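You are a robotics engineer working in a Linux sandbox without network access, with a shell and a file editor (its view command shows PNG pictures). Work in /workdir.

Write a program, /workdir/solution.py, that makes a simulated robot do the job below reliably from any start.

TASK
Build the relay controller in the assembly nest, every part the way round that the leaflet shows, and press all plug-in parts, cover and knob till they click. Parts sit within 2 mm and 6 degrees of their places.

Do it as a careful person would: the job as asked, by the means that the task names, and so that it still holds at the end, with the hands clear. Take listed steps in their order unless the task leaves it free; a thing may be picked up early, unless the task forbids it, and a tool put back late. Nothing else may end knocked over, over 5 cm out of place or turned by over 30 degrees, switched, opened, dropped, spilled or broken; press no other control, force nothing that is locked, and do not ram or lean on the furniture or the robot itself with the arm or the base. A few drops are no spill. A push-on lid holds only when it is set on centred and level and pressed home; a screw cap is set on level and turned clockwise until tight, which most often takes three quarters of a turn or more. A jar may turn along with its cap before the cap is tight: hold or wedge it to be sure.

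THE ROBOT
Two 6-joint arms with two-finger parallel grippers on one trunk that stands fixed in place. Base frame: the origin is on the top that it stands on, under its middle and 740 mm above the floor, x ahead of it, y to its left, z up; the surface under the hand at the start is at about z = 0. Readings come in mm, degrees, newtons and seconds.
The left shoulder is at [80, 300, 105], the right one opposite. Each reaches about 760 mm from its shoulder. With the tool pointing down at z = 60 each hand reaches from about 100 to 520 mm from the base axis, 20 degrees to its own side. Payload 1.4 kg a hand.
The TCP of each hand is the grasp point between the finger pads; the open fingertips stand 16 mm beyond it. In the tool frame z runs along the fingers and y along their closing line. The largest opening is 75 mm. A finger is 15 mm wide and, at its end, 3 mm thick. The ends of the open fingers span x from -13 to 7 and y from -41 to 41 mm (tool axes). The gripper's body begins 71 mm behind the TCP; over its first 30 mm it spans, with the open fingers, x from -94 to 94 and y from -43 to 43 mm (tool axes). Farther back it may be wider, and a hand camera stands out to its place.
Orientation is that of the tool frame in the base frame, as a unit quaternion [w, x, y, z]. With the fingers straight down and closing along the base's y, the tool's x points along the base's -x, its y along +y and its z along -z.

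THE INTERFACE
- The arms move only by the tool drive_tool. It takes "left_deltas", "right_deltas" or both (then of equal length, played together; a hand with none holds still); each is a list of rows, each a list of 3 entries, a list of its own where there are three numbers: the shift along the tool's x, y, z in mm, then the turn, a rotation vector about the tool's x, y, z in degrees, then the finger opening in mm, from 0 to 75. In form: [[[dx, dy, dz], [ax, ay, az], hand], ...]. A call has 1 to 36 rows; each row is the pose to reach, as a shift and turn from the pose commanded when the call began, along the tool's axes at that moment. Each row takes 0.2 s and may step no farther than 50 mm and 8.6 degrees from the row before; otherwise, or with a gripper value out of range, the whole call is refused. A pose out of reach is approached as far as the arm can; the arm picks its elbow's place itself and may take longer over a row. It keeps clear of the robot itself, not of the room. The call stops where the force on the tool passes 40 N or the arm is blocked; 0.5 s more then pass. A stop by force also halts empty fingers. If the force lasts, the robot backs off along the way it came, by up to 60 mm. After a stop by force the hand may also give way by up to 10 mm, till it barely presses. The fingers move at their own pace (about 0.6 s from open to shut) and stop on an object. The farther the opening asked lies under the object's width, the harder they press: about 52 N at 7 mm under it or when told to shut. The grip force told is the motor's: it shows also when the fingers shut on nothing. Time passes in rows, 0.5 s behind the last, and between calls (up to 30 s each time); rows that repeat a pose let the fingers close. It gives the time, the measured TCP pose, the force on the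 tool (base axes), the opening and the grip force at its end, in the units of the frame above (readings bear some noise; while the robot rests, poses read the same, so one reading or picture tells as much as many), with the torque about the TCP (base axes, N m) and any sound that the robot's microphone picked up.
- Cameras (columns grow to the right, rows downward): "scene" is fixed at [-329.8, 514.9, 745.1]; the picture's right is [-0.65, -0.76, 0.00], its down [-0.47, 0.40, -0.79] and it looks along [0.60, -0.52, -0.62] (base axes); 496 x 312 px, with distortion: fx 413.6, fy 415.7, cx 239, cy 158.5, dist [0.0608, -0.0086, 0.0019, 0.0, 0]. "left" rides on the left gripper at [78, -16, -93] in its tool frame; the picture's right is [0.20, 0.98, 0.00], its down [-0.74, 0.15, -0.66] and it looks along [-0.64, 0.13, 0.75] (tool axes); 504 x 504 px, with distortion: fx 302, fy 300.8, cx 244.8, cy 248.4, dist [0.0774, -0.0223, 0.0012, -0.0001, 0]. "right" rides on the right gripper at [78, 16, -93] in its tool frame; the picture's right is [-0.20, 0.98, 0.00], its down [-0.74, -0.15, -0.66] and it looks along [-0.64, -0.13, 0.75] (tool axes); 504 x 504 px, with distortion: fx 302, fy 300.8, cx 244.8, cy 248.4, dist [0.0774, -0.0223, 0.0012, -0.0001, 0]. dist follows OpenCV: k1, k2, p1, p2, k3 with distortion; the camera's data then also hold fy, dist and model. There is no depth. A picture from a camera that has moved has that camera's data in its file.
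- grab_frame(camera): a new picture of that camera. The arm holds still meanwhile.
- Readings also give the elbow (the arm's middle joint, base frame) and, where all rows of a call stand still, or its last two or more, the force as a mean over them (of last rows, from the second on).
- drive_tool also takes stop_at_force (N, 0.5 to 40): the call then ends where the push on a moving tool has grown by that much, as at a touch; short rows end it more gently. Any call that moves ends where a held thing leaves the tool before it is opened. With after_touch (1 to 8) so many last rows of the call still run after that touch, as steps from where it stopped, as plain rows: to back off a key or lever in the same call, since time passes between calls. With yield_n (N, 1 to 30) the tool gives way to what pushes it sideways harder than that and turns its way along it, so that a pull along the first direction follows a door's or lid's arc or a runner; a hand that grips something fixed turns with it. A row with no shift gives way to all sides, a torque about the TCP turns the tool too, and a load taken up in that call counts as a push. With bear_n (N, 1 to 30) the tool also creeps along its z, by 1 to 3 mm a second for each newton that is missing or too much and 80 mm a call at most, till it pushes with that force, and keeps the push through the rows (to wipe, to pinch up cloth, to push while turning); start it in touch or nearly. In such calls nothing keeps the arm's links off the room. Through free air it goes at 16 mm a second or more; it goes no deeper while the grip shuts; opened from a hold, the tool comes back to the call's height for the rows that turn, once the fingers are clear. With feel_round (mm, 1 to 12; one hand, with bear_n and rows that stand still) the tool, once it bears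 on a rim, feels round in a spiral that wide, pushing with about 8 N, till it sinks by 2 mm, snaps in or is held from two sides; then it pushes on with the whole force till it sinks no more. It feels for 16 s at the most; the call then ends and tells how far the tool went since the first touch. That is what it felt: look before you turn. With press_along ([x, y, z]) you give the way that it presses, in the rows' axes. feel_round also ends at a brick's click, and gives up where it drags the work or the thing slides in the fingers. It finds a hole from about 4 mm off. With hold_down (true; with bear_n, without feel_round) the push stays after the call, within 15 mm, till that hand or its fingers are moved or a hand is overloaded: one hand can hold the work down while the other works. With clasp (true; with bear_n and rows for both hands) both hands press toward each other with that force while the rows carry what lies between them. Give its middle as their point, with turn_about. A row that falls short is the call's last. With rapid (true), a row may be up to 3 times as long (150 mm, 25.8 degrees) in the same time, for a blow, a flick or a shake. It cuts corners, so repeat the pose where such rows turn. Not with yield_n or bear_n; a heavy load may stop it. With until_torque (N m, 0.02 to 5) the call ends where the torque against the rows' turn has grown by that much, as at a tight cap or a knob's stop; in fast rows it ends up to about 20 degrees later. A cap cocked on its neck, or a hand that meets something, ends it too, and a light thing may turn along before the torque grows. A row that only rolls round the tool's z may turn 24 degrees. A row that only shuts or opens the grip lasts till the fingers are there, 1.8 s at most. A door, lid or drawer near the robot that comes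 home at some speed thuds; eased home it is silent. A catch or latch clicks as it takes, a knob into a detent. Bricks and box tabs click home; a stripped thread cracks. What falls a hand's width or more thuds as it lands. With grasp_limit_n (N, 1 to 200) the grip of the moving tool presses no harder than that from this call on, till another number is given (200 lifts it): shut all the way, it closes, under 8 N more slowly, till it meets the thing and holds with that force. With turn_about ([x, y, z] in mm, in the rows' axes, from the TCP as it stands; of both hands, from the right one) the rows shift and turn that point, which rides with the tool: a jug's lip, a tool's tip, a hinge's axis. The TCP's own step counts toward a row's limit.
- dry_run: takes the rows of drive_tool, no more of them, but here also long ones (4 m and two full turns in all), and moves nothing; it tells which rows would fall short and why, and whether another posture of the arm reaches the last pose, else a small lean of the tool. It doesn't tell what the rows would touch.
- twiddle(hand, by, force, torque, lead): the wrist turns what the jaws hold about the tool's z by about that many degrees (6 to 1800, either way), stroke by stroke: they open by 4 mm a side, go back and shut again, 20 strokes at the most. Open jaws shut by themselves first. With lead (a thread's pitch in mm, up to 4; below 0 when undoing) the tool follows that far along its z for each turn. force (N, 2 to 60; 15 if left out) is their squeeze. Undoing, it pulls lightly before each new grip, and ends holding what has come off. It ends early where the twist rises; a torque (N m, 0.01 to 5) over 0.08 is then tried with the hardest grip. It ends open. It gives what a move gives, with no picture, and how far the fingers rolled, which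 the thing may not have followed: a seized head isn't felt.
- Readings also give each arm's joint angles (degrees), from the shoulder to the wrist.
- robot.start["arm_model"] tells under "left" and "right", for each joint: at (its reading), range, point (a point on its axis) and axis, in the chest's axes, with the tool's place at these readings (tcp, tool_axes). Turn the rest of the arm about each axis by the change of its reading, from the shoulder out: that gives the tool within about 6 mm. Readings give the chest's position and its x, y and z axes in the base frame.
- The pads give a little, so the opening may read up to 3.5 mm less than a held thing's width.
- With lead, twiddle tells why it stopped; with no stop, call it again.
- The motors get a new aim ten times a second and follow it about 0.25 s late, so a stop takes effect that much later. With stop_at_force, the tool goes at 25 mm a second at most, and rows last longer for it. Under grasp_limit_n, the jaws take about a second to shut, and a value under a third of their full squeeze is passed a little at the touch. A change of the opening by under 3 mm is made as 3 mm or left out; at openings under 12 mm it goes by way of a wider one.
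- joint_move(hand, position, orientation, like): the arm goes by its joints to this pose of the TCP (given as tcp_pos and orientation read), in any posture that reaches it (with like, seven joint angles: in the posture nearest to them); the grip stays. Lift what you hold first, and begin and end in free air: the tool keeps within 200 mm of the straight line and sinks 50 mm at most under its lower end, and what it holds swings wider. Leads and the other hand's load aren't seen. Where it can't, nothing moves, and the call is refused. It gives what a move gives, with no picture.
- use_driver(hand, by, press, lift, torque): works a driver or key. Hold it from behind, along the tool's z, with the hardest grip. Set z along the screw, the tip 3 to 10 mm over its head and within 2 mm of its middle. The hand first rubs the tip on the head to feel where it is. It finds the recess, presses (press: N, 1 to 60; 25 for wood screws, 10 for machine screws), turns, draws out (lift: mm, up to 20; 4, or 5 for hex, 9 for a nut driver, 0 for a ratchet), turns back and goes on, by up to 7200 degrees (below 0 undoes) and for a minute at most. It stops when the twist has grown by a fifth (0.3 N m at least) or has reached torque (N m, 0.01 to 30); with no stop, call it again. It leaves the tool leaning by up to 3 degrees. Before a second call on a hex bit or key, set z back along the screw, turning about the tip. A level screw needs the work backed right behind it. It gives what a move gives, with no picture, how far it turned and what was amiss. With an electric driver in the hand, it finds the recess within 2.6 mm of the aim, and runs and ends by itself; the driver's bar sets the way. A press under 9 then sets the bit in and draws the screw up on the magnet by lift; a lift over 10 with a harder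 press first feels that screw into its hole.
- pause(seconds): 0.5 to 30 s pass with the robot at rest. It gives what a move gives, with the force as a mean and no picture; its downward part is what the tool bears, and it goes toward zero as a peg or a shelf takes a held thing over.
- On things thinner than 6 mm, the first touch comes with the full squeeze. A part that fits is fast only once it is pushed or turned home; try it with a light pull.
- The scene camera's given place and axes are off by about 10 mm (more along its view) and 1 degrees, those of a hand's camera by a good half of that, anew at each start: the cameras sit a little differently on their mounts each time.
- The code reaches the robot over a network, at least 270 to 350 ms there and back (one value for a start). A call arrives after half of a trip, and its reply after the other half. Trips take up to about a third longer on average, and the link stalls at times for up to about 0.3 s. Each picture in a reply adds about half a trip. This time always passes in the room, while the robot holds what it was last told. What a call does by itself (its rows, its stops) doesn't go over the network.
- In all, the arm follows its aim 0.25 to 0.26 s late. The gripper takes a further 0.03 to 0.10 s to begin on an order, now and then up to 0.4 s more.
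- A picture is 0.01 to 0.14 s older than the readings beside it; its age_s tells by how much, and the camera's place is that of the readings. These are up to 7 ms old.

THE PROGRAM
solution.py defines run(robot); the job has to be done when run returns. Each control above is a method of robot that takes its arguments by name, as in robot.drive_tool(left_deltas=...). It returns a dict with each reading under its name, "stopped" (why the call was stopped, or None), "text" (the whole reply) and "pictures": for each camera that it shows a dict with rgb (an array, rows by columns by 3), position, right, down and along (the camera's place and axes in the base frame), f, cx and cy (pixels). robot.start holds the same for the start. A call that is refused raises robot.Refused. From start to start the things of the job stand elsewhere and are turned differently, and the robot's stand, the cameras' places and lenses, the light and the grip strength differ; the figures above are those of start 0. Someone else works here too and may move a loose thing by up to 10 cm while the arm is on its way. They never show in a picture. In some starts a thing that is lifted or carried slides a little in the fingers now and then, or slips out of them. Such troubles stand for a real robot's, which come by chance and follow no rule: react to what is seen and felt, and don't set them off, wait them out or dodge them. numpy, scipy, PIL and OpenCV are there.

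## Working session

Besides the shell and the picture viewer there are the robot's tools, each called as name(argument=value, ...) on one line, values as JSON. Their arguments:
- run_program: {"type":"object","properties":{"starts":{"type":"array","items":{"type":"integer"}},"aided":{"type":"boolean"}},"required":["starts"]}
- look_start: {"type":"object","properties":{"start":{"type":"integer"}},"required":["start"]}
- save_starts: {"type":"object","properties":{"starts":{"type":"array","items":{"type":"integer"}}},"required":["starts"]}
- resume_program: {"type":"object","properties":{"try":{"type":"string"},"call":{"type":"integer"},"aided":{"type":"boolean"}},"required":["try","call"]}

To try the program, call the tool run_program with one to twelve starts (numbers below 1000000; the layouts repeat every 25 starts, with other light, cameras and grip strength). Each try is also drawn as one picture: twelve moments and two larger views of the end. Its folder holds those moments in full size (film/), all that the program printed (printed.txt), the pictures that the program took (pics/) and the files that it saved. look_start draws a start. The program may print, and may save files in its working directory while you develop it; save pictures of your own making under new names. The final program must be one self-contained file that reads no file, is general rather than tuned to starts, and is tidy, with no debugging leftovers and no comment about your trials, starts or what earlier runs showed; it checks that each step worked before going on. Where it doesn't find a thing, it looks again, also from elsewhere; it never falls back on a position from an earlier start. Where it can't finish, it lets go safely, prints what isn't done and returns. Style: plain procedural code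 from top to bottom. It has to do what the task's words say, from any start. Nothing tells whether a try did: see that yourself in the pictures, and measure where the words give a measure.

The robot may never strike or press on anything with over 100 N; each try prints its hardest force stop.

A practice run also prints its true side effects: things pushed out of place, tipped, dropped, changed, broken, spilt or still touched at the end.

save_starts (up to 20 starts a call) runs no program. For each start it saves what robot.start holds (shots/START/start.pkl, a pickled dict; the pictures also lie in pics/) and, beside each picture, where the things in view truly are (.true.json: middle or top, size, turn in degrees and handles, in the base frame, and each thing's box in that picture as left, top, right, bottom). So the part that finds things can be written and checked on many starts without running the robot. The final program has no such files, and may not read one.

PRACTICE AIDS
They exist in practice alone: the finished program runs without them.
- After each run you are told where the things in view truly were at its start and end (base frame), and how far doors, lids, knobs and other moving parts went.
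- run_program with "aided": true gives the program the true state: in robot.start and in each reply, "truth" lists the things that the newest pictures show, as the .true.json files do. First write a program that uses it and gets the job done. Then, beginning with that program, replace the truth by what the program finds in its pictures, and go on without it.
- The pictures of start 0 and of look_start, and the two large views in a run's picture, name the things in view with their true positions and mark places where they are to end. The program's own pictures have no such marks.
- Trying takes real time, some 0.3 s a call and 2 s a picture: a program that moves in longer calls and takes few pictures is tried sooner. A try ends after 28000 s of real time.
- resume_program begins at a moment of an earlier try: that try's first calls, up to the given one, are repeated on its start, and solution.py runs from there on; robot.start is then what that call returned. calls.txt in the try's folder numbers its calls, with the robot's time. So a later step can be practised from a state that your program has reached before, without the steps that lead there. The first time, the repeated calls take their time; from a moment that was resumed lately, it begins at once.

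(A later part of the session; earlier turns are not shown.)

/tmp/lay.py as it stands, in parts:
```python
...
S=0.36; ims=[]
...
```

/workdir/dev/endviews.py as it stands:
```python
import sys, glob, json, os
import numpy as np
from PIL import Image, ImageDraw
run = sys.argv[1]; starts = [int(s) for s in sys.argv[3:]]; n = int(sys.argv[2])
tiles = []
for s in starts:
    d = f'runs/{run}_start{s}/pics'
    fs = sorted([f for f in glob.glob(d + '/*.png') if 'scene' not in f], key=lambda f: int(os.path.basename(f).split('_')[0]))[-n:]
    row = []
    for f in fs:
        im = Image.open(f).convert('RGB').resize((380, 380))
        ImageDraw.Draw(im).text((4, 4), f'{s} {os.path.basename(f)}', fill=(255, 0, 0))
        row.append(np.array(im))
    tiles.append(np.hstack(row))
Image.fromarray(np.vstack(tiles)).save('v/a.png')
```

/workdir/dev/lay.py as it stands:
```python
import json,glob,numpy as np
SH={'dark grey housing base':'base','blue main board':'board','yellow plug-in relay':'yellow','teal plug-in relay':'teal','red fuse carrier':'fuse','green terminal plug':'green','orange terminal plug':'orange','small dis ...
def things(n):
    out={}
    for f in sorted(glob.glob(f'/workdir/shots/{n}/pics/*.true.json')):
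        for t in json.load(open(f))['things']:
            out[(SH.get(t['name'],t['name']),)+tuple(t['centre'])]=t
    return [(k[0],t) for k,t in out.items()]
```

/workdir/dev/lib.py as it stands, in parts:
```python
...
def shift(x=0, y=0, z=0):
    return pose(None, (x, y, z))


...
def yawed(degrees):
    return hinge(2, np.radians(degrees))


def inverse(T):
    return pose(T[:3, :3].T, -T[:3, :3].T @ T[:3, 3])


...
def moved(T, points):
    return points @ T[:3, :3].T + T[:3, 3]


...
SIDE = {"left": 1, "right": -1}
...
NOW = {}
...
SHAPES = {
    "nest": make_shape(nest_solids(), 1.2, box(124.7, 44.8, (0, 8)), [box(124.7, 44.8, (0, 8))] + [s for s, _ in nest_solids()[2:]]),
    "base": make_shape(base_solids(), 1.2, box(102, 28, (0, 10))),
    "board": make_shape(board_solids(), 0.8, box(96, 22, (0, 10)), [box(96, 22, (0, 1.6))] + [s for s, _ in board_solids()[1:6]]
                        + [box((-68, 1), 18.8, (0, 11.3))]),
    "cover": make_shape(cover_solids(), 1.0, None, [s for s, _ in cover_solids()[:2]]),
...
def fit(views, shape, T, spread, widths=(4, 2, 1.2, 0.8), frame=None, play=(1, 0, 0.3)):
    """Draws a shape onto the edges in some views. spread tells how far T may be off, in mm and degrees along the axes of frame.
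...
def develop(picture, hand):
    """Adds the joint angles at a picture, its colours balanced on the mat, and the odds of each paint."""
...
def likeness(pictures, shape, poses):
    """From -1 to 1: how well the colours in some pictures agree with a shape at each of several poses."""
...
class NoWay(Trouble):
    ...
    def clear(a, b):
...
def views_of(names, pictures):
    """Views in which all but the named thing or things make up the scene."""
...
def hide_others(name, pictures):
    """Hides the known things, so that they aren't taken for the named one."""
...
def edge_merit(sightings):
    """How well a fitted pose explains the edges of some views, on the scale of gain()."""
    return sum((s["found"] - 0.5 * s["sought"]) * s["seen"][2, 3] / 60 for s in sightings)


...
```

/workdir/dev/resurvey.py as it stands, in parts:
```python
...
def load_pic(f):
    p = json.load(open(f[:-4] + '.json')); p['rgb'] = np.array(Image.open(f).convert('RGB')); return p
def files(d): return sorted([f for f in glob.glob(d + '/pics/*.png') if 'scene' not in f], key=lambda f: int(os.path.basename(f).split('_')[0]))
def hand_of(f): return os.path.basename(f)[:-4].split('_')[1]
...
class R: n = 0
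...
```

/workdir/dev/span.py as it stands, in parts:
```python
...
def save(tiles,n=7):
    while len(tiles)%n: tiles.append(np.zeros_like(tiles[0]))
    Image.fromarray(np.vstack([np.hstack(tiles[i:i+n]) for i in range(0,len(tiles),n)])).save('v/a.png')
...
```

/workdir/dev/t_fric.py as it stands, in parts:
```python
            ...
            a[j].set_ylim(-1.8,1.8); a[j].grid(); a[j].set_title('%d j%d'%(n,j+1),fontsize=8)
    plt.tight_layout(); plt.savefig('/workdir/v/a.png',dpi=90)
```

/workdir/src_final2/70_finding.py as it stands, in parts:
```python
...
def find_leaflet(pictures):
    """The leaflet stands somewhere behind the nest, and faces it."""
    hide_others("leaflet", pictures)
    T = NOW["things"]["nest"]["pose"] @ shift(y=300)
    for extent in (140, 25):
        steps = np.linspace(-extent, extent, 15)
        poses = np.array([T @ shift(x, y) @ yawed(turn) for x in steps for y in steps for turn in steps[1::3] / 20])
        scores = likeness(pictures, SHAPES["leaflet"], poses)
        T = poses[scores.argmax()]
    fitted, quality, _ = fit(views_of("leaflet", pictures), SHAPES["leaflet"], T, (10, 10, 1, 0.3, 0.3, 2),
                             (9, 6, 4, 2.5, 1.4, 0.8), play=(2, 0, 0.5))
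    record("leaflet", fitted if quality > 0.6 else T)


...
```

```bash
cd /workdir/dev; cat > leaftest.py <<'E'
import sys, pickle, time
from resurvey import *
import lay
def load(name):
    state, hs = pickle.load(open('/tmp/leaf/' + name + '.pkl', 'rb'))
    NOW.clear(); NOW.update(state, robot=R(), sightings=[])
    fs = files('/workdir/runs/' + name)[2:14]
    P = []
    for k in range(6):
        pair = {hand_of(f): load_pic(f) for f in fs[2 * k:2 * k + 2]}
        for j, h in enumerate(SIDE):
            hands, hand = hs[2 * k + j]
            assert hand == h
            NOW['joints'] = {x: hands[x][0] for x in SIDE}; NOW['gap'] = {x: hands[x][1] for x in SIDE}
            P.append(develop(pair[h], h))
    return P
def true_of(name):
    n = int(name.split('start')[1]) % 25
    return np.array(dict(lay.things(n))['leaflet']['centre'])
def centre(T): return moved(T, np.array([0, 0, 133.]))
E
python - <<'E'
from leaftest import *
P = load('037_start840')
hide_others('leaflet', P)
N = NOW['things']['nest']['pose']
T = N @ shift(y=300)
steps = np.linspace(-140,140,15)
poses = np.array([T @ shift(x, y) @ yawed(turn) for x in steps for y in steps for turn in steps[1::3] / 20])
t=time.time(); S = likeness(P, SHAPES['leaflet'], poses).reshape(15,15,5); print(time.time()-t)
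np.set_printoptions(precision=2)
print(S.max(2))
print(moved(inverse(T), true_of('037_start840')))
E
```

```text
0.0758061408996582
[[-0.21 -0.18 -0.18 -0.14 -0.01  0.09  0.28  0.42  0.09  0.08  0.07  0.09  0.07  0.14  0.15]
 [-0.2  -0.18 -0.2  -0.14 -0.01  0.07  0.3   0.47  0.1   0.1   0.09  0.12  0.11  0.18  0.2 ]
 [-0.19 -0.17 -0.17 -0.15 -0.01  0.06  0.32  0.5   0.11  0.12  0.14  0.13  0.14  0.19  0.21]
 [-0.2  -0.17 -0.16 -0.16 -0.02  0.08  0.33  0.53  0.16  0.14  0.16  0.16  0.16  0.19  0.25]
 [-0.22 -0.17 -0.16 -0.17 -0.04  0.07  0.34  0.55  0.2   0.17  0.16  0.16  0.17  0.19  0.24]
 [-0.22 -0.17 -0.16 -0.19 -0.03  0.11  0.39  0.52  0.25  0.15  0.2   0.16  0.17  0.21  0.24]
 [-0.23 -0.18 -0.17 -0.19 -0.06  0.13  0.44  0.55  0.25  0.19  0.2   0.19  0.19  0.19  0.24]
 [-0.24 -0.18 -0.17 -0.2  -0.04  0.22  0.52  0.58  0.35  0.28  0.28  0.23  0.26  0.23  0.28]
 [-0.25 -0.17 -0.16 -0.19 -0.05  0.17  0.55  0.58  0.24  0.22  0.31  0.28  0.27  0.3   0.31]
 [-0.23 -0.17 -0.15 -0.18 -0.06  0.13  0.52  0.45  0.19  0.18  0.22  0.24  0.21  0.21  0.23]
 [-0.22 -0.17 -0.17 -0.18 -0.05  0.12  0.5   0.43  0.13  0.14  0.18  0.23  0.2   0.22  0.21]
 [-0.21 -0.18 -0.18 -0.19 -0.04  0.11  0.51  0.43  0.14  0.12  0.18  0.18  0.22  0.2   0.2 ]
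 [-0.19 -0.19 -0.18 -0.19 -0.05  0.1   0.53  0.42  0.14  0.15  0.18  0.2   0.19  0.18  0.2 ]
 [-0.19 -0.18 -0.16 -0.2  -0.06  0.11  0.59  0.39  0.12  0.18  0.16  0.18  0.24  0.21  0.22]
 [-0.2  -0.18 -0.17 -0.18 -0.04  0.09  0.53  0.34  0.1   0.16  0.16  0.2   0.23  0.2   0.21]]
[ 13.75  -8.06 133.06]
```

```bash
cd /workdir/dev; ls /tmp/leaf | wc -l; python - <<'E'
from leaftest import *
P = load('037_start840')
hide_others('leaflet', P)
N = NOW['things']['nest']['pose']
T = N @ shift(y=300)
xs=np.arange(-140,141,10); ys=np.arange(-40,41,4); ts=np.arange(-8,8.1,1)
poses = np.array([T @ shift(x, y) @ yawed(turn) for x in xs for y in ys for turn in ts])
t=time.time(); S = likeness(P, SHAPES['leaflet'], poses).reshape(len(xs),len(ys),len(ts)); print(time.time()-t)
np.set_printoptions(precision=2)
for i,x in enumerate(xs):
    j,k=np.unravel_index(S[i].argmax(),S[i].shape)
    T0=T@shift(x,ys[j])@yawed(ts[k])
    F,q,s=fit(views_of("leaflet", P), SHAPES["leaflet"], T0, (10, 10, 1, 0.3, 0.3, 2),(9, 6, 4, 2.5, 1.4, 0.8), play=(2, 0, 0.5))
    print(x, ys[j], ts[k], '%.3f'%S[i].max(), 'q %.2f merit %.0f'%(q, edge_merit(s)), (inverse(T)@F)[:2,3])
sheet=np.vstack([np.hstack([p['rgb'] for p in P[r*4:r*4+4]]) for r in range(3)])
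Image.fromarray(sheet).resize((1512,1134)).save('/workdir/v/a.png')
E
```

```text
26
1.3931591510772705
-140 -8 -2.0 0.473 q 0.60 merit 491 [-132.     -6.04]
-130 -8 -2.0 0.497 q 0.60 merit 500 [-131.95   -6.14]
-120 -4 -4.0 0.502 q 0.60 merit 493 [-131.68   -6.04]
-110 -8 -3.0 0.521 q 0.53 merit 198 [-111.     -6.14]
-100 -8 -3.0 0.540 q 0.54 merit 250 [-100.28   -7.05]
-90 -8 -3.0 0.565 q 0.54 merit 261 [-96.71  -7.83]
-80 -8 -3.0 0.588 q 0.53 merit 191 [-82.27  -7.92]
-70 -8 -3.0 0.609 q 0.56 merit 358 [-61.03  -8.69]
-60 -8 -3.0 0.650 q 0.58 merit 406 [-51.1   -9.42]
-50 -12 -2.0 0.671 q 0.56 merit 330 [-41.98  -9.22]
-40 -12 -2.0 0.707 q 0.59 merit 496 [-31.37 -10.18]
-30 -12 -2.0 0.727 q 0.60 merit 510 [-28.09 -10.02]
-20 -12 -2.0 0.760 q 0.59 merit 500 [-18.57 -10.13]
-10 -12 -2.0 0.777 q 0.87 merit 1894 [ 11.85 -11.82]
0 -12 -2.0 0.823 q 0.87 merit 1894 [ 11.91 -11.82]
10 -12 -2.0 0.876 q 0.87 merit 1894 [ 11.96 -11.82]
20 -12 -3.0 0.826 q 0.87 merit 1893 [ 12.03 -11.83]
30 -12 -2.0 0.783 q 0.87 merit 1891 [ 12.08 -11.82]
40 -12 -3.0 0.741 q 0.87 merit 1892 [ 12.15 -11.82]
50 -12 -1.0 0.715 q 0.53 merit 183 [ 51.42 -13.34]
60 -16 -2.0 0.722 q 0.57 merit 383 [ 60.56 -13.62]
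70 -16 -2.0 0.688 q 0.56 merit 365 [ 68.62 -13.69]
80 -16 -2.0 0.688 q 0.54 merit 235 [ 80.55 -14.48]
90 -16 -2.0 0.654 q 0.53 merit 215 [ 94.18 -15.44]
100 -16 -3.0 0.665 q 0.52 merit 176 [103.21 -15.95]
110 -16 -2.0 0.619 q 0.50 merit 63 [121.03 -16.89]
120 -16 -2.0 0.641 q 0.52 merit 137 [125.67 -17.65]
130 -16 -2.0 0.547 q 0.52 merit 130 [127.49 -17.07]
140 -16 -2.0 0.537 q 0.57 merit 442 [156.58 -19.49]
```

View /workdir/v/a.png

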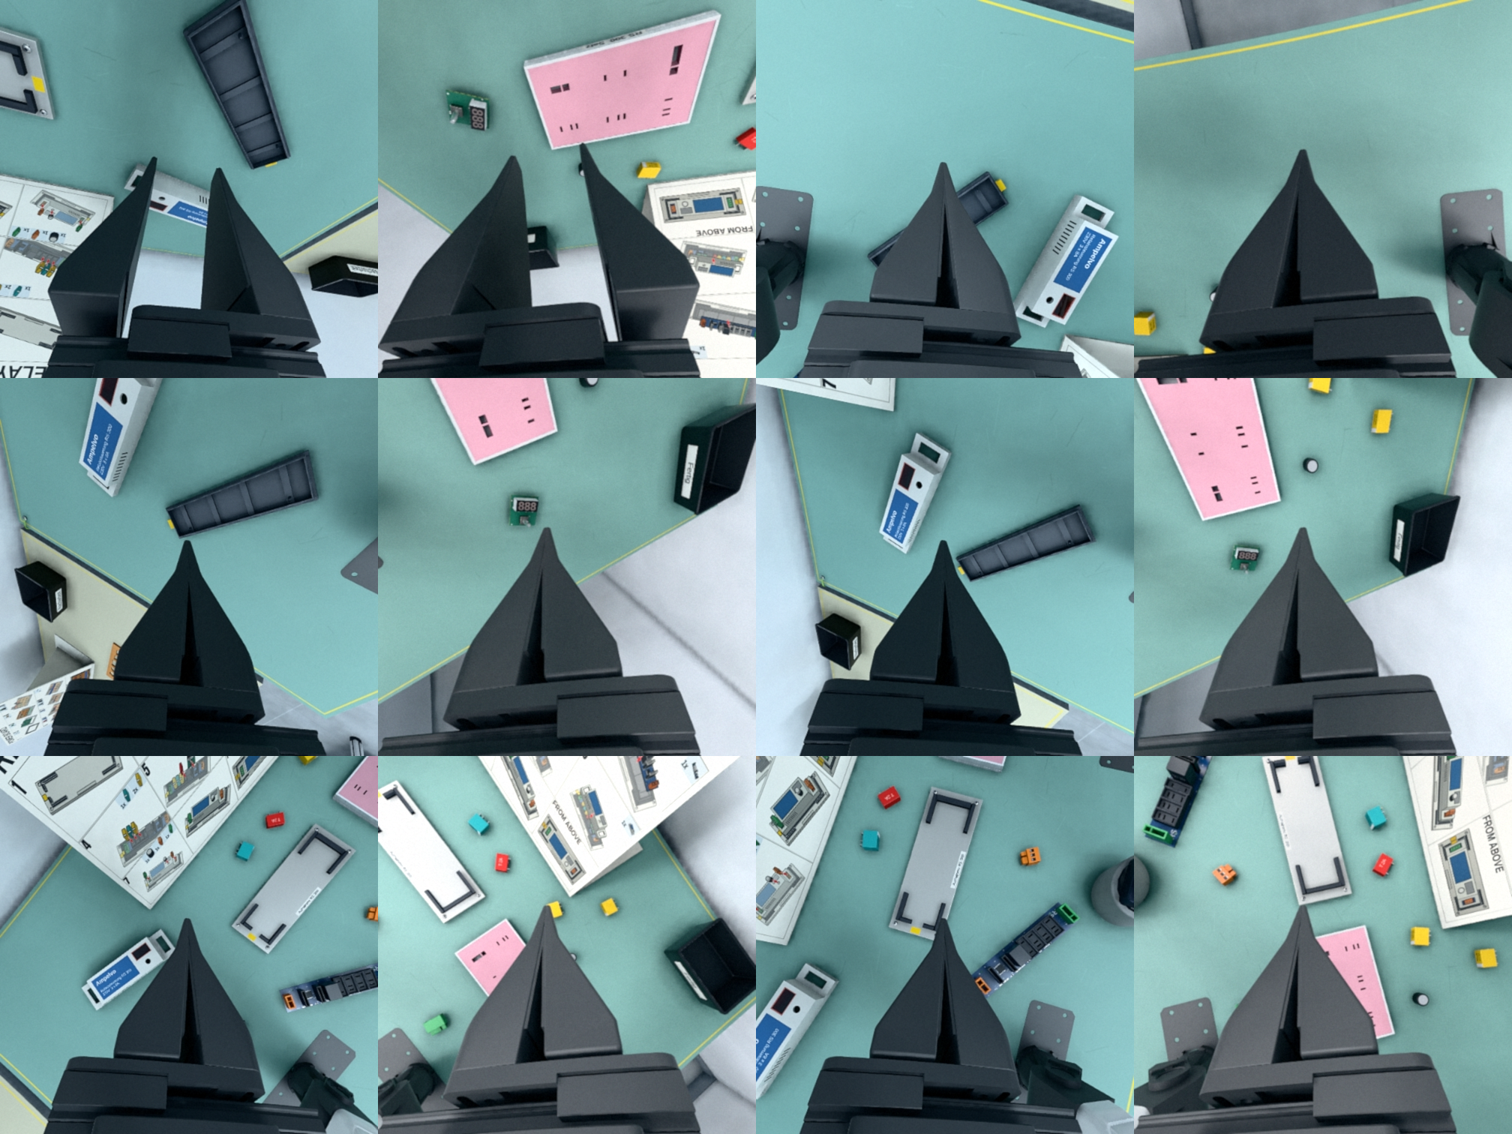

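```bash
cd /workdir/dev; cat > leafcmp.py <<'E'
from leaftest import *
def old(pictures):
    T = NOW["things"]["nest"]["pose"] @ shift(y=300)
    for extent in (140, 25):
        steps = np.linspace(-extent, extent, 15)
        poses = np.array([T @ shift(x, y) @ yawed(turn) for x in steps for y in steps for turn in steps[1::3] / 20])
        scores = likeness(pictures, SHAPES["leaflet"], poses)
        T = poses[scores.argmax()]
    return T, scores.max()
def new(pictures):
    T, steps = NOW["things"]["nest"]["pose"] @ shift(y=300), np.linspace(-1, 1, 21)
    for along, across, turn in ((140, 140, 8), (200, 20, 5), (25, 8, 2)):
        poses = np.array([T @ shift(along * x, across * y) @ yawed(turn * angle) for x in steps for y in steps for angle in steps[::2]])
        scores = likeness(pictures, SHAPES["leaflet"], poses)
        T = poses[scores.argmax()]
    return T, scores.max()
names = sorted(os.path.basename(f)[:-4] for f in glob.glob('/tmp/leaf/*.pkl'))
done = set(l.split()[0] for f in glob.glob('/tmp/leafcmp*.txt') for l in open(f))
part = int(sys.argv[1])
for name in [n for n in names if n not in done and int(n[-1]) % 2 == part]:
    P = load(name); hide_others('leaflet', P)
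    line = name
    for f in (old, new):
        t = time.time(); T, s = f(P); t = time.time() - t
        F, q, _ = fit(views_of("leaflet", P), SHAPES["leaflet"], T, (10, 10, 1, 0.3, 0.3, 2), (9, 6, 4, 2.5, 1.4, 0.8), play=(2, 0, 0.5))
        G = F if q > 0.6 else T
        e = moved(inverse(G), true_of(name))[:2]
        line += ' | s %.2f q %.2f err %5.0f %5.0f t %.1f' % (s, q, *e, t)
    rel = inverse(NOW["things"]["nest"]["pose"] @ shift(y=300)) @ G
    print(line, '| rel %4.0f %4.0f %4.1f' % (*rel[:2, 3], np.degrees(np.arctan2(rel[1, 0], rel[0, 0]))), flush=True)
E
sleep 240; ls /tmp/leaf | wc -l; ps aux | grep leafcache | grep -v grep | wc -l
```

```text
86
0
```

```bash
cd /workdir/dev; export OMP_NUM_THREADS=1; (python leafcmp.py 0 > /tmp/leafcmp0.txt &  python leafcmp.py 1 > /tmp/leafcmp1.txt; wait); cat /tmp/leafcmp0.txt /tmp/leafcmp1.txt | sort; cat /tmp/lc0.txt /tmp/lc1.txt | grep failed
```

```text
025_start501 | s 0.88 q 0.87 err    16     3 t 0.2 | s 0.87 q 0.87 err    16     3 t 0.9 | rel  -20   15  1.5
025_start503 | s 0.87 q 0.86 err    -4     4 t 0.1 | s 0.88 q 0.85 err    -5     8 t 0.7 | rel   11  -37  1.5
025_start506 | s 0.90 q 0.87 err     8     5 t 0.1 | s 0.92 q 0.87 err     8     5 t 0.8 | rel   -1   20 -0.6
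025_start509 | s 0.82 q 0.83 err     2    15 t 0.1 | s 0.89 q 0.83 err     1    15 t 0.7 | rel  -56   -6  3.3
025_start511 | s 0.92 q 0.87 err    -1     7 t 0.1 | s 0.92 q 0.87 err    -1     7 t 0.7 | rel  -41    6 -1.2
025_start514 | s 0.81 q 0.88 err    17     5 t 0.1 | s 0.87 q 0.88 err    17     5 t 0.8 | rel   90   14  0.8
025_start516 | s 0.84 q 0.85 err     3    -9 t 0.1 | s 0.86 q 0.85 err     3    -9 t 0.8 | rel    7   -4 -1.2
025_start517 | s 0.85 q 0.88 err     8   -12 t 0.1 | s 0.87 q 0.88 err     8   -12 t 0.7 | rel   46    4  2.5
025_start519 | s 0.82 q 0.86 err     1    12 t 0.1 | s 0.84 q 0.86 err     1    12 t 0.7 | rel   20  -16 -0.6
025_start520 | s 0.86 q 0.87 err    15     4 t 0.1 | s 0.91 q 0.87 err    15     4 t 0.7 | rel   13    6  0.9
025_start521 | s 0.88 q 0.86 err    -2    -7 t 0.1 | s 0.88 q 0.86 err    -2    -7 t 0.7 | rel   -2   -1  3.7
025_start523 | s 0.87 q 0.87 err   -15    -2 t 0.1 | s 0.87 q 0.87 err   -15    -2 t 0.7 | rel   96   -2 -0.9
030_start602 | s 0.76 q 0.86 err    -2     0 t 0.1 | s 0.88 q 0.86 err    -2     0 t 0.7 | rel   -5   -4 -0.3
030_start603 | s 0.88 q 0.86 err    -3     0 t 0.1 | s 0.88 q 0.86 err    -3     0 t 0.7 | rel   11  -35  1.4
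030_start604 | s 0.77 q 0.84 err   -11    -2 t 0.1 | s 0.88 q 0.85 err   -10    -6 t 0.8 | rel    0   -9  0.2
030_start608 | s 0.84 q 0.86 err    -1     4 t 0.1 | s 0.88 q 0.86 err    -1     4 t 0.7 | rel   23  -12 -1.1
030_start609 | s 0.82 q 0.84 err     1    13 t 0.1 | s 0.88 q 0.83 err     0    13 t 0.7 | rel  -55   -6  3.3
030_start610 | s 0.85 q 0.86 err    11     5 t 0.1 | s 0.88 q 0.86 err    11     5 t 0.7 | rel  -27    5  0.9
030_start612 | s 0.84 q 0.86 err     7     2 t 0.1 | s 0.85 q 0.86 err     7     2 t 0.7 | rel   -2  -18  1.2
030_start613 | s 0.87 q 0.87 err    -6     9 t 0.1 | s 0.88 q 0.87 err    -6     9 t 0.7 | rel   21    4  1.2
030_start617 | s 0.85 q 0.88 err     5   -12 t 0.1 | s 0.85 q 0.88 err     5   -12 t 0.7 | rel   47    4  2.5
030_start621 | s 0.88 q 0.82 err     0    -8 t 0.1 | s 0.89 q 0.82 err     0    -8 t 0.7 | rel   -2   -1  3.7
030_start622 | s 0.87 q 0.87 err     1    -2 t 0.1 | s 0.87 q 0.87 err     1    -2 t 0.7 | rel   44   -1  1.9
030_start623 | s 0.88 q 0.87 err   -13    -1 t 0.1 | s 0.88 q 0.87 err   -13    -1 t 0.6 | rel   96   -2 -1.0
032_start700 | s 0.86 q 0.85 err     5     8 t 0.1 | s 0.87 q 0.85 err     5     8 t 0.7 | rel   18   13  0.7
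032_start701 | s 0.84 q 0.87 err    16     2 t 0.1 | s 0.86 q 0.87 err    16     2 t 0.7 | rel  -20   15  1.4
032_start704 | s 0.77 q 0.82 err   -11    -1 t 0.1 | s 0.88 q 0.85 err    -9    -5 t 0.7 | rel   -1   -9  0.1
032_start705 | s 0.83 q 0.87 err   -10    -5 t 0.1 | s 0.85 q 0.87 err   -10    -5 t 0.7 | rel   62   12 -1.4
032_start706 | s 0.91 q 0.87 err     6     6 t 0.1 | s 0.92 q 0.87 err     6     6 t 0.7 | rel   -1   21 -0.6
032_start710 | s 0.82 q 0.86 err    12     4 t 0.1 | s 0.88 q 0.86 err    12     4 t 0.6 | rel  -27    6  0.9
032_start711 | s 0.90 q 0.87 err    -0     8 t 0.1 | s 0.91 q 0.87 err    -0     8 t 0.7 | rel  -40    6 -1.2
032_start712 | s 0.85 q 0.86 err     6     1 t 0.1 | s 0.86 q 0.86 err     6     1 t 0.7 | rel   -2  -18  1.1
033_start800 | s 0.87 q 0.87 err     3     5 t 0.1 | s 0.89 q 0.87 err     3     5 t 0.7 | rel   18   14  0.6
033_start801 | s 0.86 q 0.87 err    13     3 t 0.1 | s 0.86 q 0.87 err    13     3 t 0.7 | rel  -20   15  1.4
033_start802 | s 0.80 q 0.85 err    -2     6 t 0.1 | s 0.88 q 0.87 err    -1     2 t 0.7 | rel   -5   -5 -0.3
033_start803 | s 0.87 q 0.85 err    -3     1 t 0.1 | s 0.89 q 0.85 err    -3     1 t 0.6 | rel   11  -35  1.4
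033_start804 | s 0.77 q 0.85 err    -9    -3 t 0.1 | s 0.88 q 0.85 err    -9    -3 t 0.7 | rel   -0  -10  0.2
033_start805 | s 0.83 q 0.87 err    -9    -6 t 0.1 | s 0.83 q 0.87 err    -9    -6 t 0.6 | rel   62   12 -1.4
033_start806 | s 0.90 q 0.87 err     7     7 t 0.1 | s 0.91 q 0.87 err     7     7 t 0.8 | rel   -1   20 -0.6
033_start807 | s 0.86 q 0.88 err     4     5 t 0.1 | s 0.87 q 0.88 err     4     4 t 0.7 | rel    8  -22 -0.7
033_start808 | s 0.70 q 0.85 err    -5     2 t 0.1 | s 0.87 q 0.85 err    -4     2 t 0.8 | rel   24  -12 -1.1
033_start809 | s 0.80 q 0.84 err    -2    14 t 0.1 | s 0.88 q 0.84 err    -2    14 t 0.7 | rel  -56   -6  3.2
033_start810 | s 0.83 q 0.86 err    12     5 t 0.1 | s 0.88 q 0.86 err    12     5 t 0.8 | rel  -27    6  1.0
033_start811 | s 0.90 q 0.87 err    -0     6 t 0.1 | s 0.92 q 0.87 err    -0     6 t 0.7 | rel  -41    6 -1.1
034_start812 | s 0.86 q 0.86 err     8     2 t 0.1 | s 0.87 q 0.86 err     8     2 t 0.7 | rel   -2  -18  1.1
034_start813 | s 0.89 q 0.87 err    -6     9 t 0.1 | s 0.92 q 0.87 err    -6     9 t 0.7 | rel   21    5  1.2
034_start814 | s 0.81 q 0.88 err    20     4 t 0.1 | s 0.84 q 0.88 err    20     4 t 0.7 | rel   90   14  0.7
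034_start815 | s 0.90 q 0.87 err     0     2 t 0.1 | s 0.90 q 0.87 err     0     2 t 0.7 | rel   12  -12 -2.1
034_start816 | s 0.84 q 0.85 err     4    -7 t 0.1 | s 0.86 q 0.85 err     4    -7 t 0.7 | rel    8   -5 -1.2
034_start817 | s 0.85 q 0.88 err     9   -11 t 0.1 | s 0.87 q 0.88 err     9   -11 t 0.7 | rel   46    5  2.6
034_start818 | s 0.80 q 0.85 err     0    -3 t 0.1 | s 0.89 q 0.87 err     1    -6 t 0.8 | rel   -9   16 -0.2
034_start819 | s 0.86 q 0.87 err     4    11 t 0.1 | s 0.85 q 0.87 err     4    11 t 0.7 | rel   20  -16 -0.6
034_start820 | s 0.87 q 0.87 err    13     5 t 0.1 | s 0.90 q 0.87 err    13     5 t 0.8 | rel   13    5  1.0
034_start821 | s 0.89 q 0.86 err    -1    -6 t 0.1 | s 0.90 q 0.86 err    -1    -6 t 0.8 | rel   -2   -1  3.6
034_start822 | s 0.87 q 0.87 err     2    -1 t 0.1 | s 0.87 q 0.87 err     2    -1 t 0.7 | rel   44   -1  1.8
034_start823 | s 0.86 q 0.87 err   -11    -1 t 0.1 | s 0.86 q 0.87 err   -11    -1 t 0.8 | rel   96   -2 -0.9
035_start800 | s 0.88 q 0.87 err     4     7 t 0.1 | s 0.90 q 0.87 err     3     7 t 0.7 | rel   18   13  0.6
035_start803 | s 0.87 q 0.86 err    -5     1 t 0.1 | s 0.89 q 0.86 err    -5     1 t 0.7 | rel   11  -35  1.4
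035_start806 | s 0.90 q 0.87 err     7     7 t 0.1 | s 0.91 q 0.87 err     7     6 t 0.7 | rel   -1   20 -0.6
035_start822 | s 0.86 q 0.87 err     0    -1 t 0.1 | s 0.88 q 0.87 err     0    -1 t 0.7 | rel   44   -1  1.8
036_start824 | s 0.87 q 0.87 err   -12    -6 t 0.1 | s 0.88 q 0.87 err   -12    -6 t 0.7 | rel   21    1 -2.2
036_start825 | s 0.88 q 0.87 err     5     7 t 0.1 | s 0.90 q 0.87 err     5     6 t 0.7 | rel   18   13  0.6
036_start826 | s 0.85 q 0.88 err    15     2 t 0.1 | s 0.86 q 0.88 err    15     2 t 0.8 | rel  -20   15  1.5
036_start827 | s 0.78 q 0.85 err    -3     5 t 0.1 | s 0.86 q 0.87 err    -2     1 t 0.7 | rel   -5   -5 -0.2
036_start828 | s 0.86 q 0.86 err    -4     4 t 0.1 | s 0.88 q 0.86 err    -4     4 t 0.7 | rel   11  -35  1.4
036_start829 | s 0.77 q 0.86 err    -9    -2 t 0.1 | s 0.87 q 0.86 err    -8    -6 t 0.8 | rel    0   -8  0.1
036_start830 | s 0.83 q 0.87 err    -9    -7 t 0.1 | s 0.85 q 0.87 err    -9    -7 t 0.7 | rel   62   12 -1.3
036_start831 | s 0.91 q 0.87 err     8     6 t 0.1 | s 0.91 q 0.87 err     8     6 t 0.7 | rel   -1   21 -0.7
036_start832 | s 0.87 q 0.86 err     6     7 t 0.1 | s 0.89 q 0.86 err     6     7 t 0.7 | rel    9  -23 -0.7
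036_start833 | s 0.84 q 0.86 err    -2     2 t 0.1 | s 0.87 q 0.86 err    -2     2 t 0.7 | rel   24  -12 -1.0
036_start834 | s 0.82 q 0.84 err    -0    15 t 0.1 | s 0.89 q 0.84 err    -0    15 t 0.7 | rel  -56   -5  3.2
036_start835 | s 0.85 q 0.87 err    11     3 t 0.1 | s 0.87 q 0.87 err    11     3 t 0.7 | rel  -28    6  0.8
037_start836 | s 0.90 q 0.87 err     0     7 t 0.1 | s 0.90 q 0.87 err     0     7 t 0.7 | rel  -41    6 -1.1
037_start837 | s 0.86 q 0.87 err     9     2 t 0.1 | s 0.85 q 0.87 err     9     2 t 0.7 | rel   -2  -17  1.1
037_start838 | s 0.86 q 0.87 err    -4     9 t 0.1 | s 0.87 q 0.87 err    -4     9 t 0.7 | rel   21    3  1.2
037_start839 | s 0.82 q 0.88 err    16     5 t 0.1 | s 0.85 q 0.88 err    16     5 t 0.7 | rel   90   13  0.8
037_start840 | s 0.68 q 0.52 err   -85     4 t 0.1 | s 0.91 q 0.87 err     1     3 t 0.7 | rel   12  -12 -2.1
037_start841 | s 0.84 q 0.86 err     3   -10 t 0.1 | s 0.86 q 0.85 err     2    -9 t 0.7 | rel    7   -5 -1.3
037_start842 | s 0.85 q 0.88 err     9   -15 t 0.1 | s 0.86 q 0.88 err     9   -15 t 0.7 | rel   46    5  2.5
037_start843 | s 0.87 q 0.86 err    -0    -9 t 0.1 | s 0.88 q 0.86 err     0    -9 t 0.7 | rel   -9   17 -0.3
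037_start844 | s 0.85 q 0.87 err     3    11 t 0.1 | s 0.85 q 0.87 err     3    11 t 0.7 | rel   20  -16 -0.6
037_start845 | s 0.86 q 0.87 err    12     4 t 0.1 | s 0.90 q 0.87 err    12     4 t 0.7 | rel   13    6  1.0
037_start846 | s 0.88 q 0.88 err     0    -7 t 0.1 | s 0.89 q 0.88 err     0    -7 t 0.7 | rel   -2   -1  3.6
037_start847 | s 0.87 q 0.87 err    -1    -2 t 0.1 | s 0.87 q 0.87 err    -1    -2 t 0.7 | rel   44   -1  1.9
038_start840 | s 0.75 q 0.88 err     1     4 t 0.1 | s 0.90 q 0.88 err     1     4 t 0.7 | rel   12  -12 -2.1
038_start841 | s 0.86 q 0.86 err     2    -9 t 0.1 | s 0.86 q 0.85 err     2    -9 t 0.7 | rel    7   -5 -1.3
```

```bash
cd /workdir; python - <<'E'
p='src/70_finding.py'; s=open(p).read()
old='''    """The leaflet stands somewhere behind the nest, and faces it."""
    hide_others("leaflet", pictures)
    T = NOW["things"]["nest"]["pose"] @ shift(y=300)
    for extent in (140, 25):
        steps = np.linspace(-extent, extent, 15)
        poses = np.array([T @ shift(x, y) @ yawed(turn) for x in steps for y in steps for turn in steps[1::3] / 20])
        scores = likeness(pictures, SHAPES["leaflet"], poses)
        T = poses[scores.argmax()]
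'''
new='''    """The leaflet stands somewhere behind the nest, and faces it. Its foot line is found first, then its ends."""
    hide_others("leaflet", pictures)
    T, steps = NOW["things"]["nest"]["pose"] @ shift(y=300), np.linspace(-1, 1, 21)
    for along, across, turn in ((140, 140, 8), (240, 20, 5), (100, 10, 3), (20, 5, 1.5)):
        poses = np.array([T @ shift(along * x, across * y) @ yawed(turn * angle) for x in steps for y in steps for angle in steps[::2]])
        T = poses[likeness(pictures, SHAPES["leaflet"], poses).argmax()]
'''
assert old in s
open(p,'w').write(s.replace(old,new))
E
./build.sh final; python dev/lint.py; cd dev; cat > leafcmp2.py <<'E'
from leaftest import *
names = sorted(os.path.basename(f)[:-4] for f in glob.glob('/tmp/leaf/*.pkl'))
for name in names[int(sys.argv[1])::2]:
    P = load(name); find_leaflet(P)
    print(name, *moved(inverse(NOW['things']['leaflet']['pose']), true_of(name))[:2].round(), flush=True)
E
export OMP_NUM_THREADS=1; (python leafcmp2.py 0 > /tmp/l20.txt &  python leafcmp2.py 1 > /tmp/l21.txt; wait); cat /tmp/l20.txt /tmp/l21.txt | awk '{a=($2<0?-$2:$2); b=($3<0?-$3:$3); if(a>A)A=a; if(b>B)B=b; n++} END{print n, A, B}'; grep 840 /tmp/l2?.txt; cd ..; python dev/endviews.py 037 6 841
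```

```text
unused globals ['run', '_']
2403 lines; longest 140 ; >140: 0
[]
86 20.0 16.0
/tmp/l20.txt:037_start840 1.0 3.0
/tmp/l20.txt:038_start840 1.0 4.0
```

View /workdir/v/a.png

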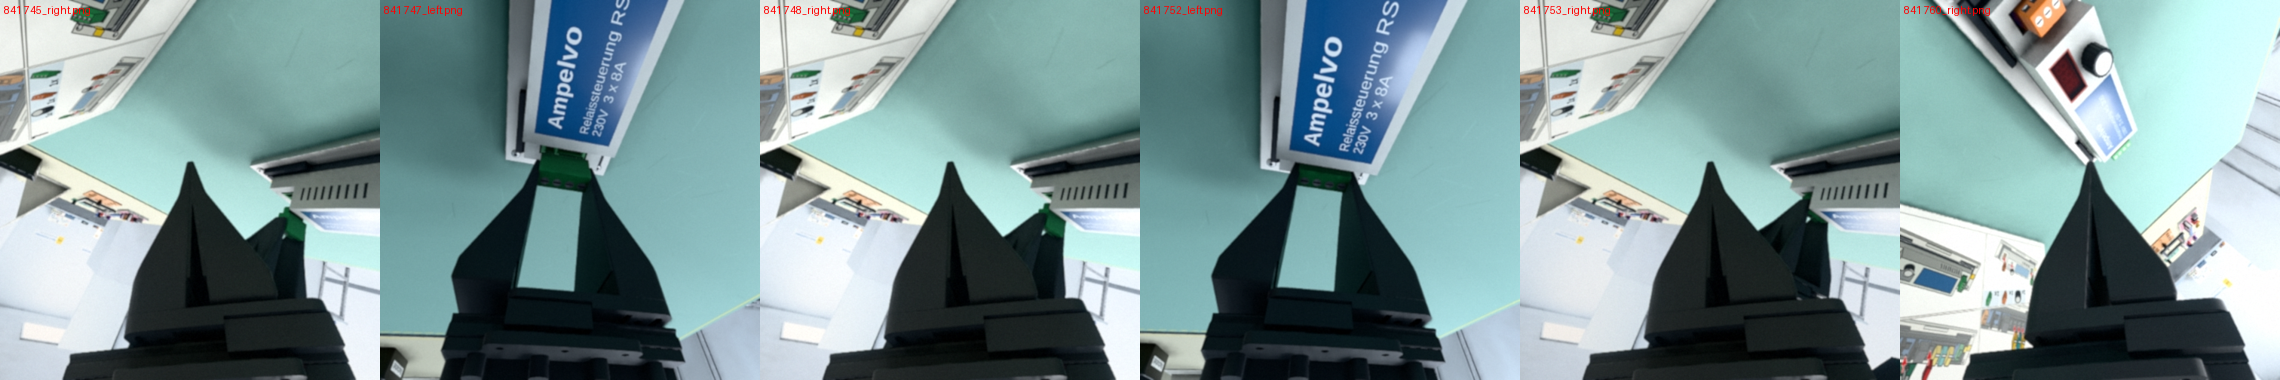

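```bash
cd /workdir; diff solution.py solution_final_v2.py; cp solution.py solution_final_v3.py; rm -rf src_final3; cp -r src src_final3; ps aux | grep python | grep -v grep | wc -l; df -h /workdir | tail -1
```

```text
1482c1482
<     """The leaflet stands somewhere behind the nest, and faces it. Its foot line is found first, then its ends."""
---
>     """The leaflet stands somewhere behind the nest, and faces it."""
1484,1487c1484,1489
<     T, steps = NOW["things"]["nest"]["pose"] @ shift(y=300), np.linspace(-1, 1, 21)
<     for along, across, turn in ((140, 140, 8), (240, 20, 5), (100, 10, 3), (20, 5, 1.5)):
<         poses = np.array([T @ shift(along * x, across * y) @ yawed(turn * angle) for x in steps for y in steps for angle in steps[::2]])
<         T = poses[likeness(pictures, SHAPES["leaflet"], poses).argmax()]
---
>     T = NOW["things"]["nest"]["pose"] @ shift(y=300)
>     for extent in (140, 25):
>         steps = np.linspace(-extent, extent, 15)
>         poses = np.array([T @ shift(x, y) @ yawed(turn) for x in steps for y in steps for turn in steps[1::3] / 20])
>         scores = likeness(pictures, SHAPES["leaflet"], poses)
>         T = poses[scores.argmax()]
1
/dev/vda        252G   28G   55G  34% /
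```

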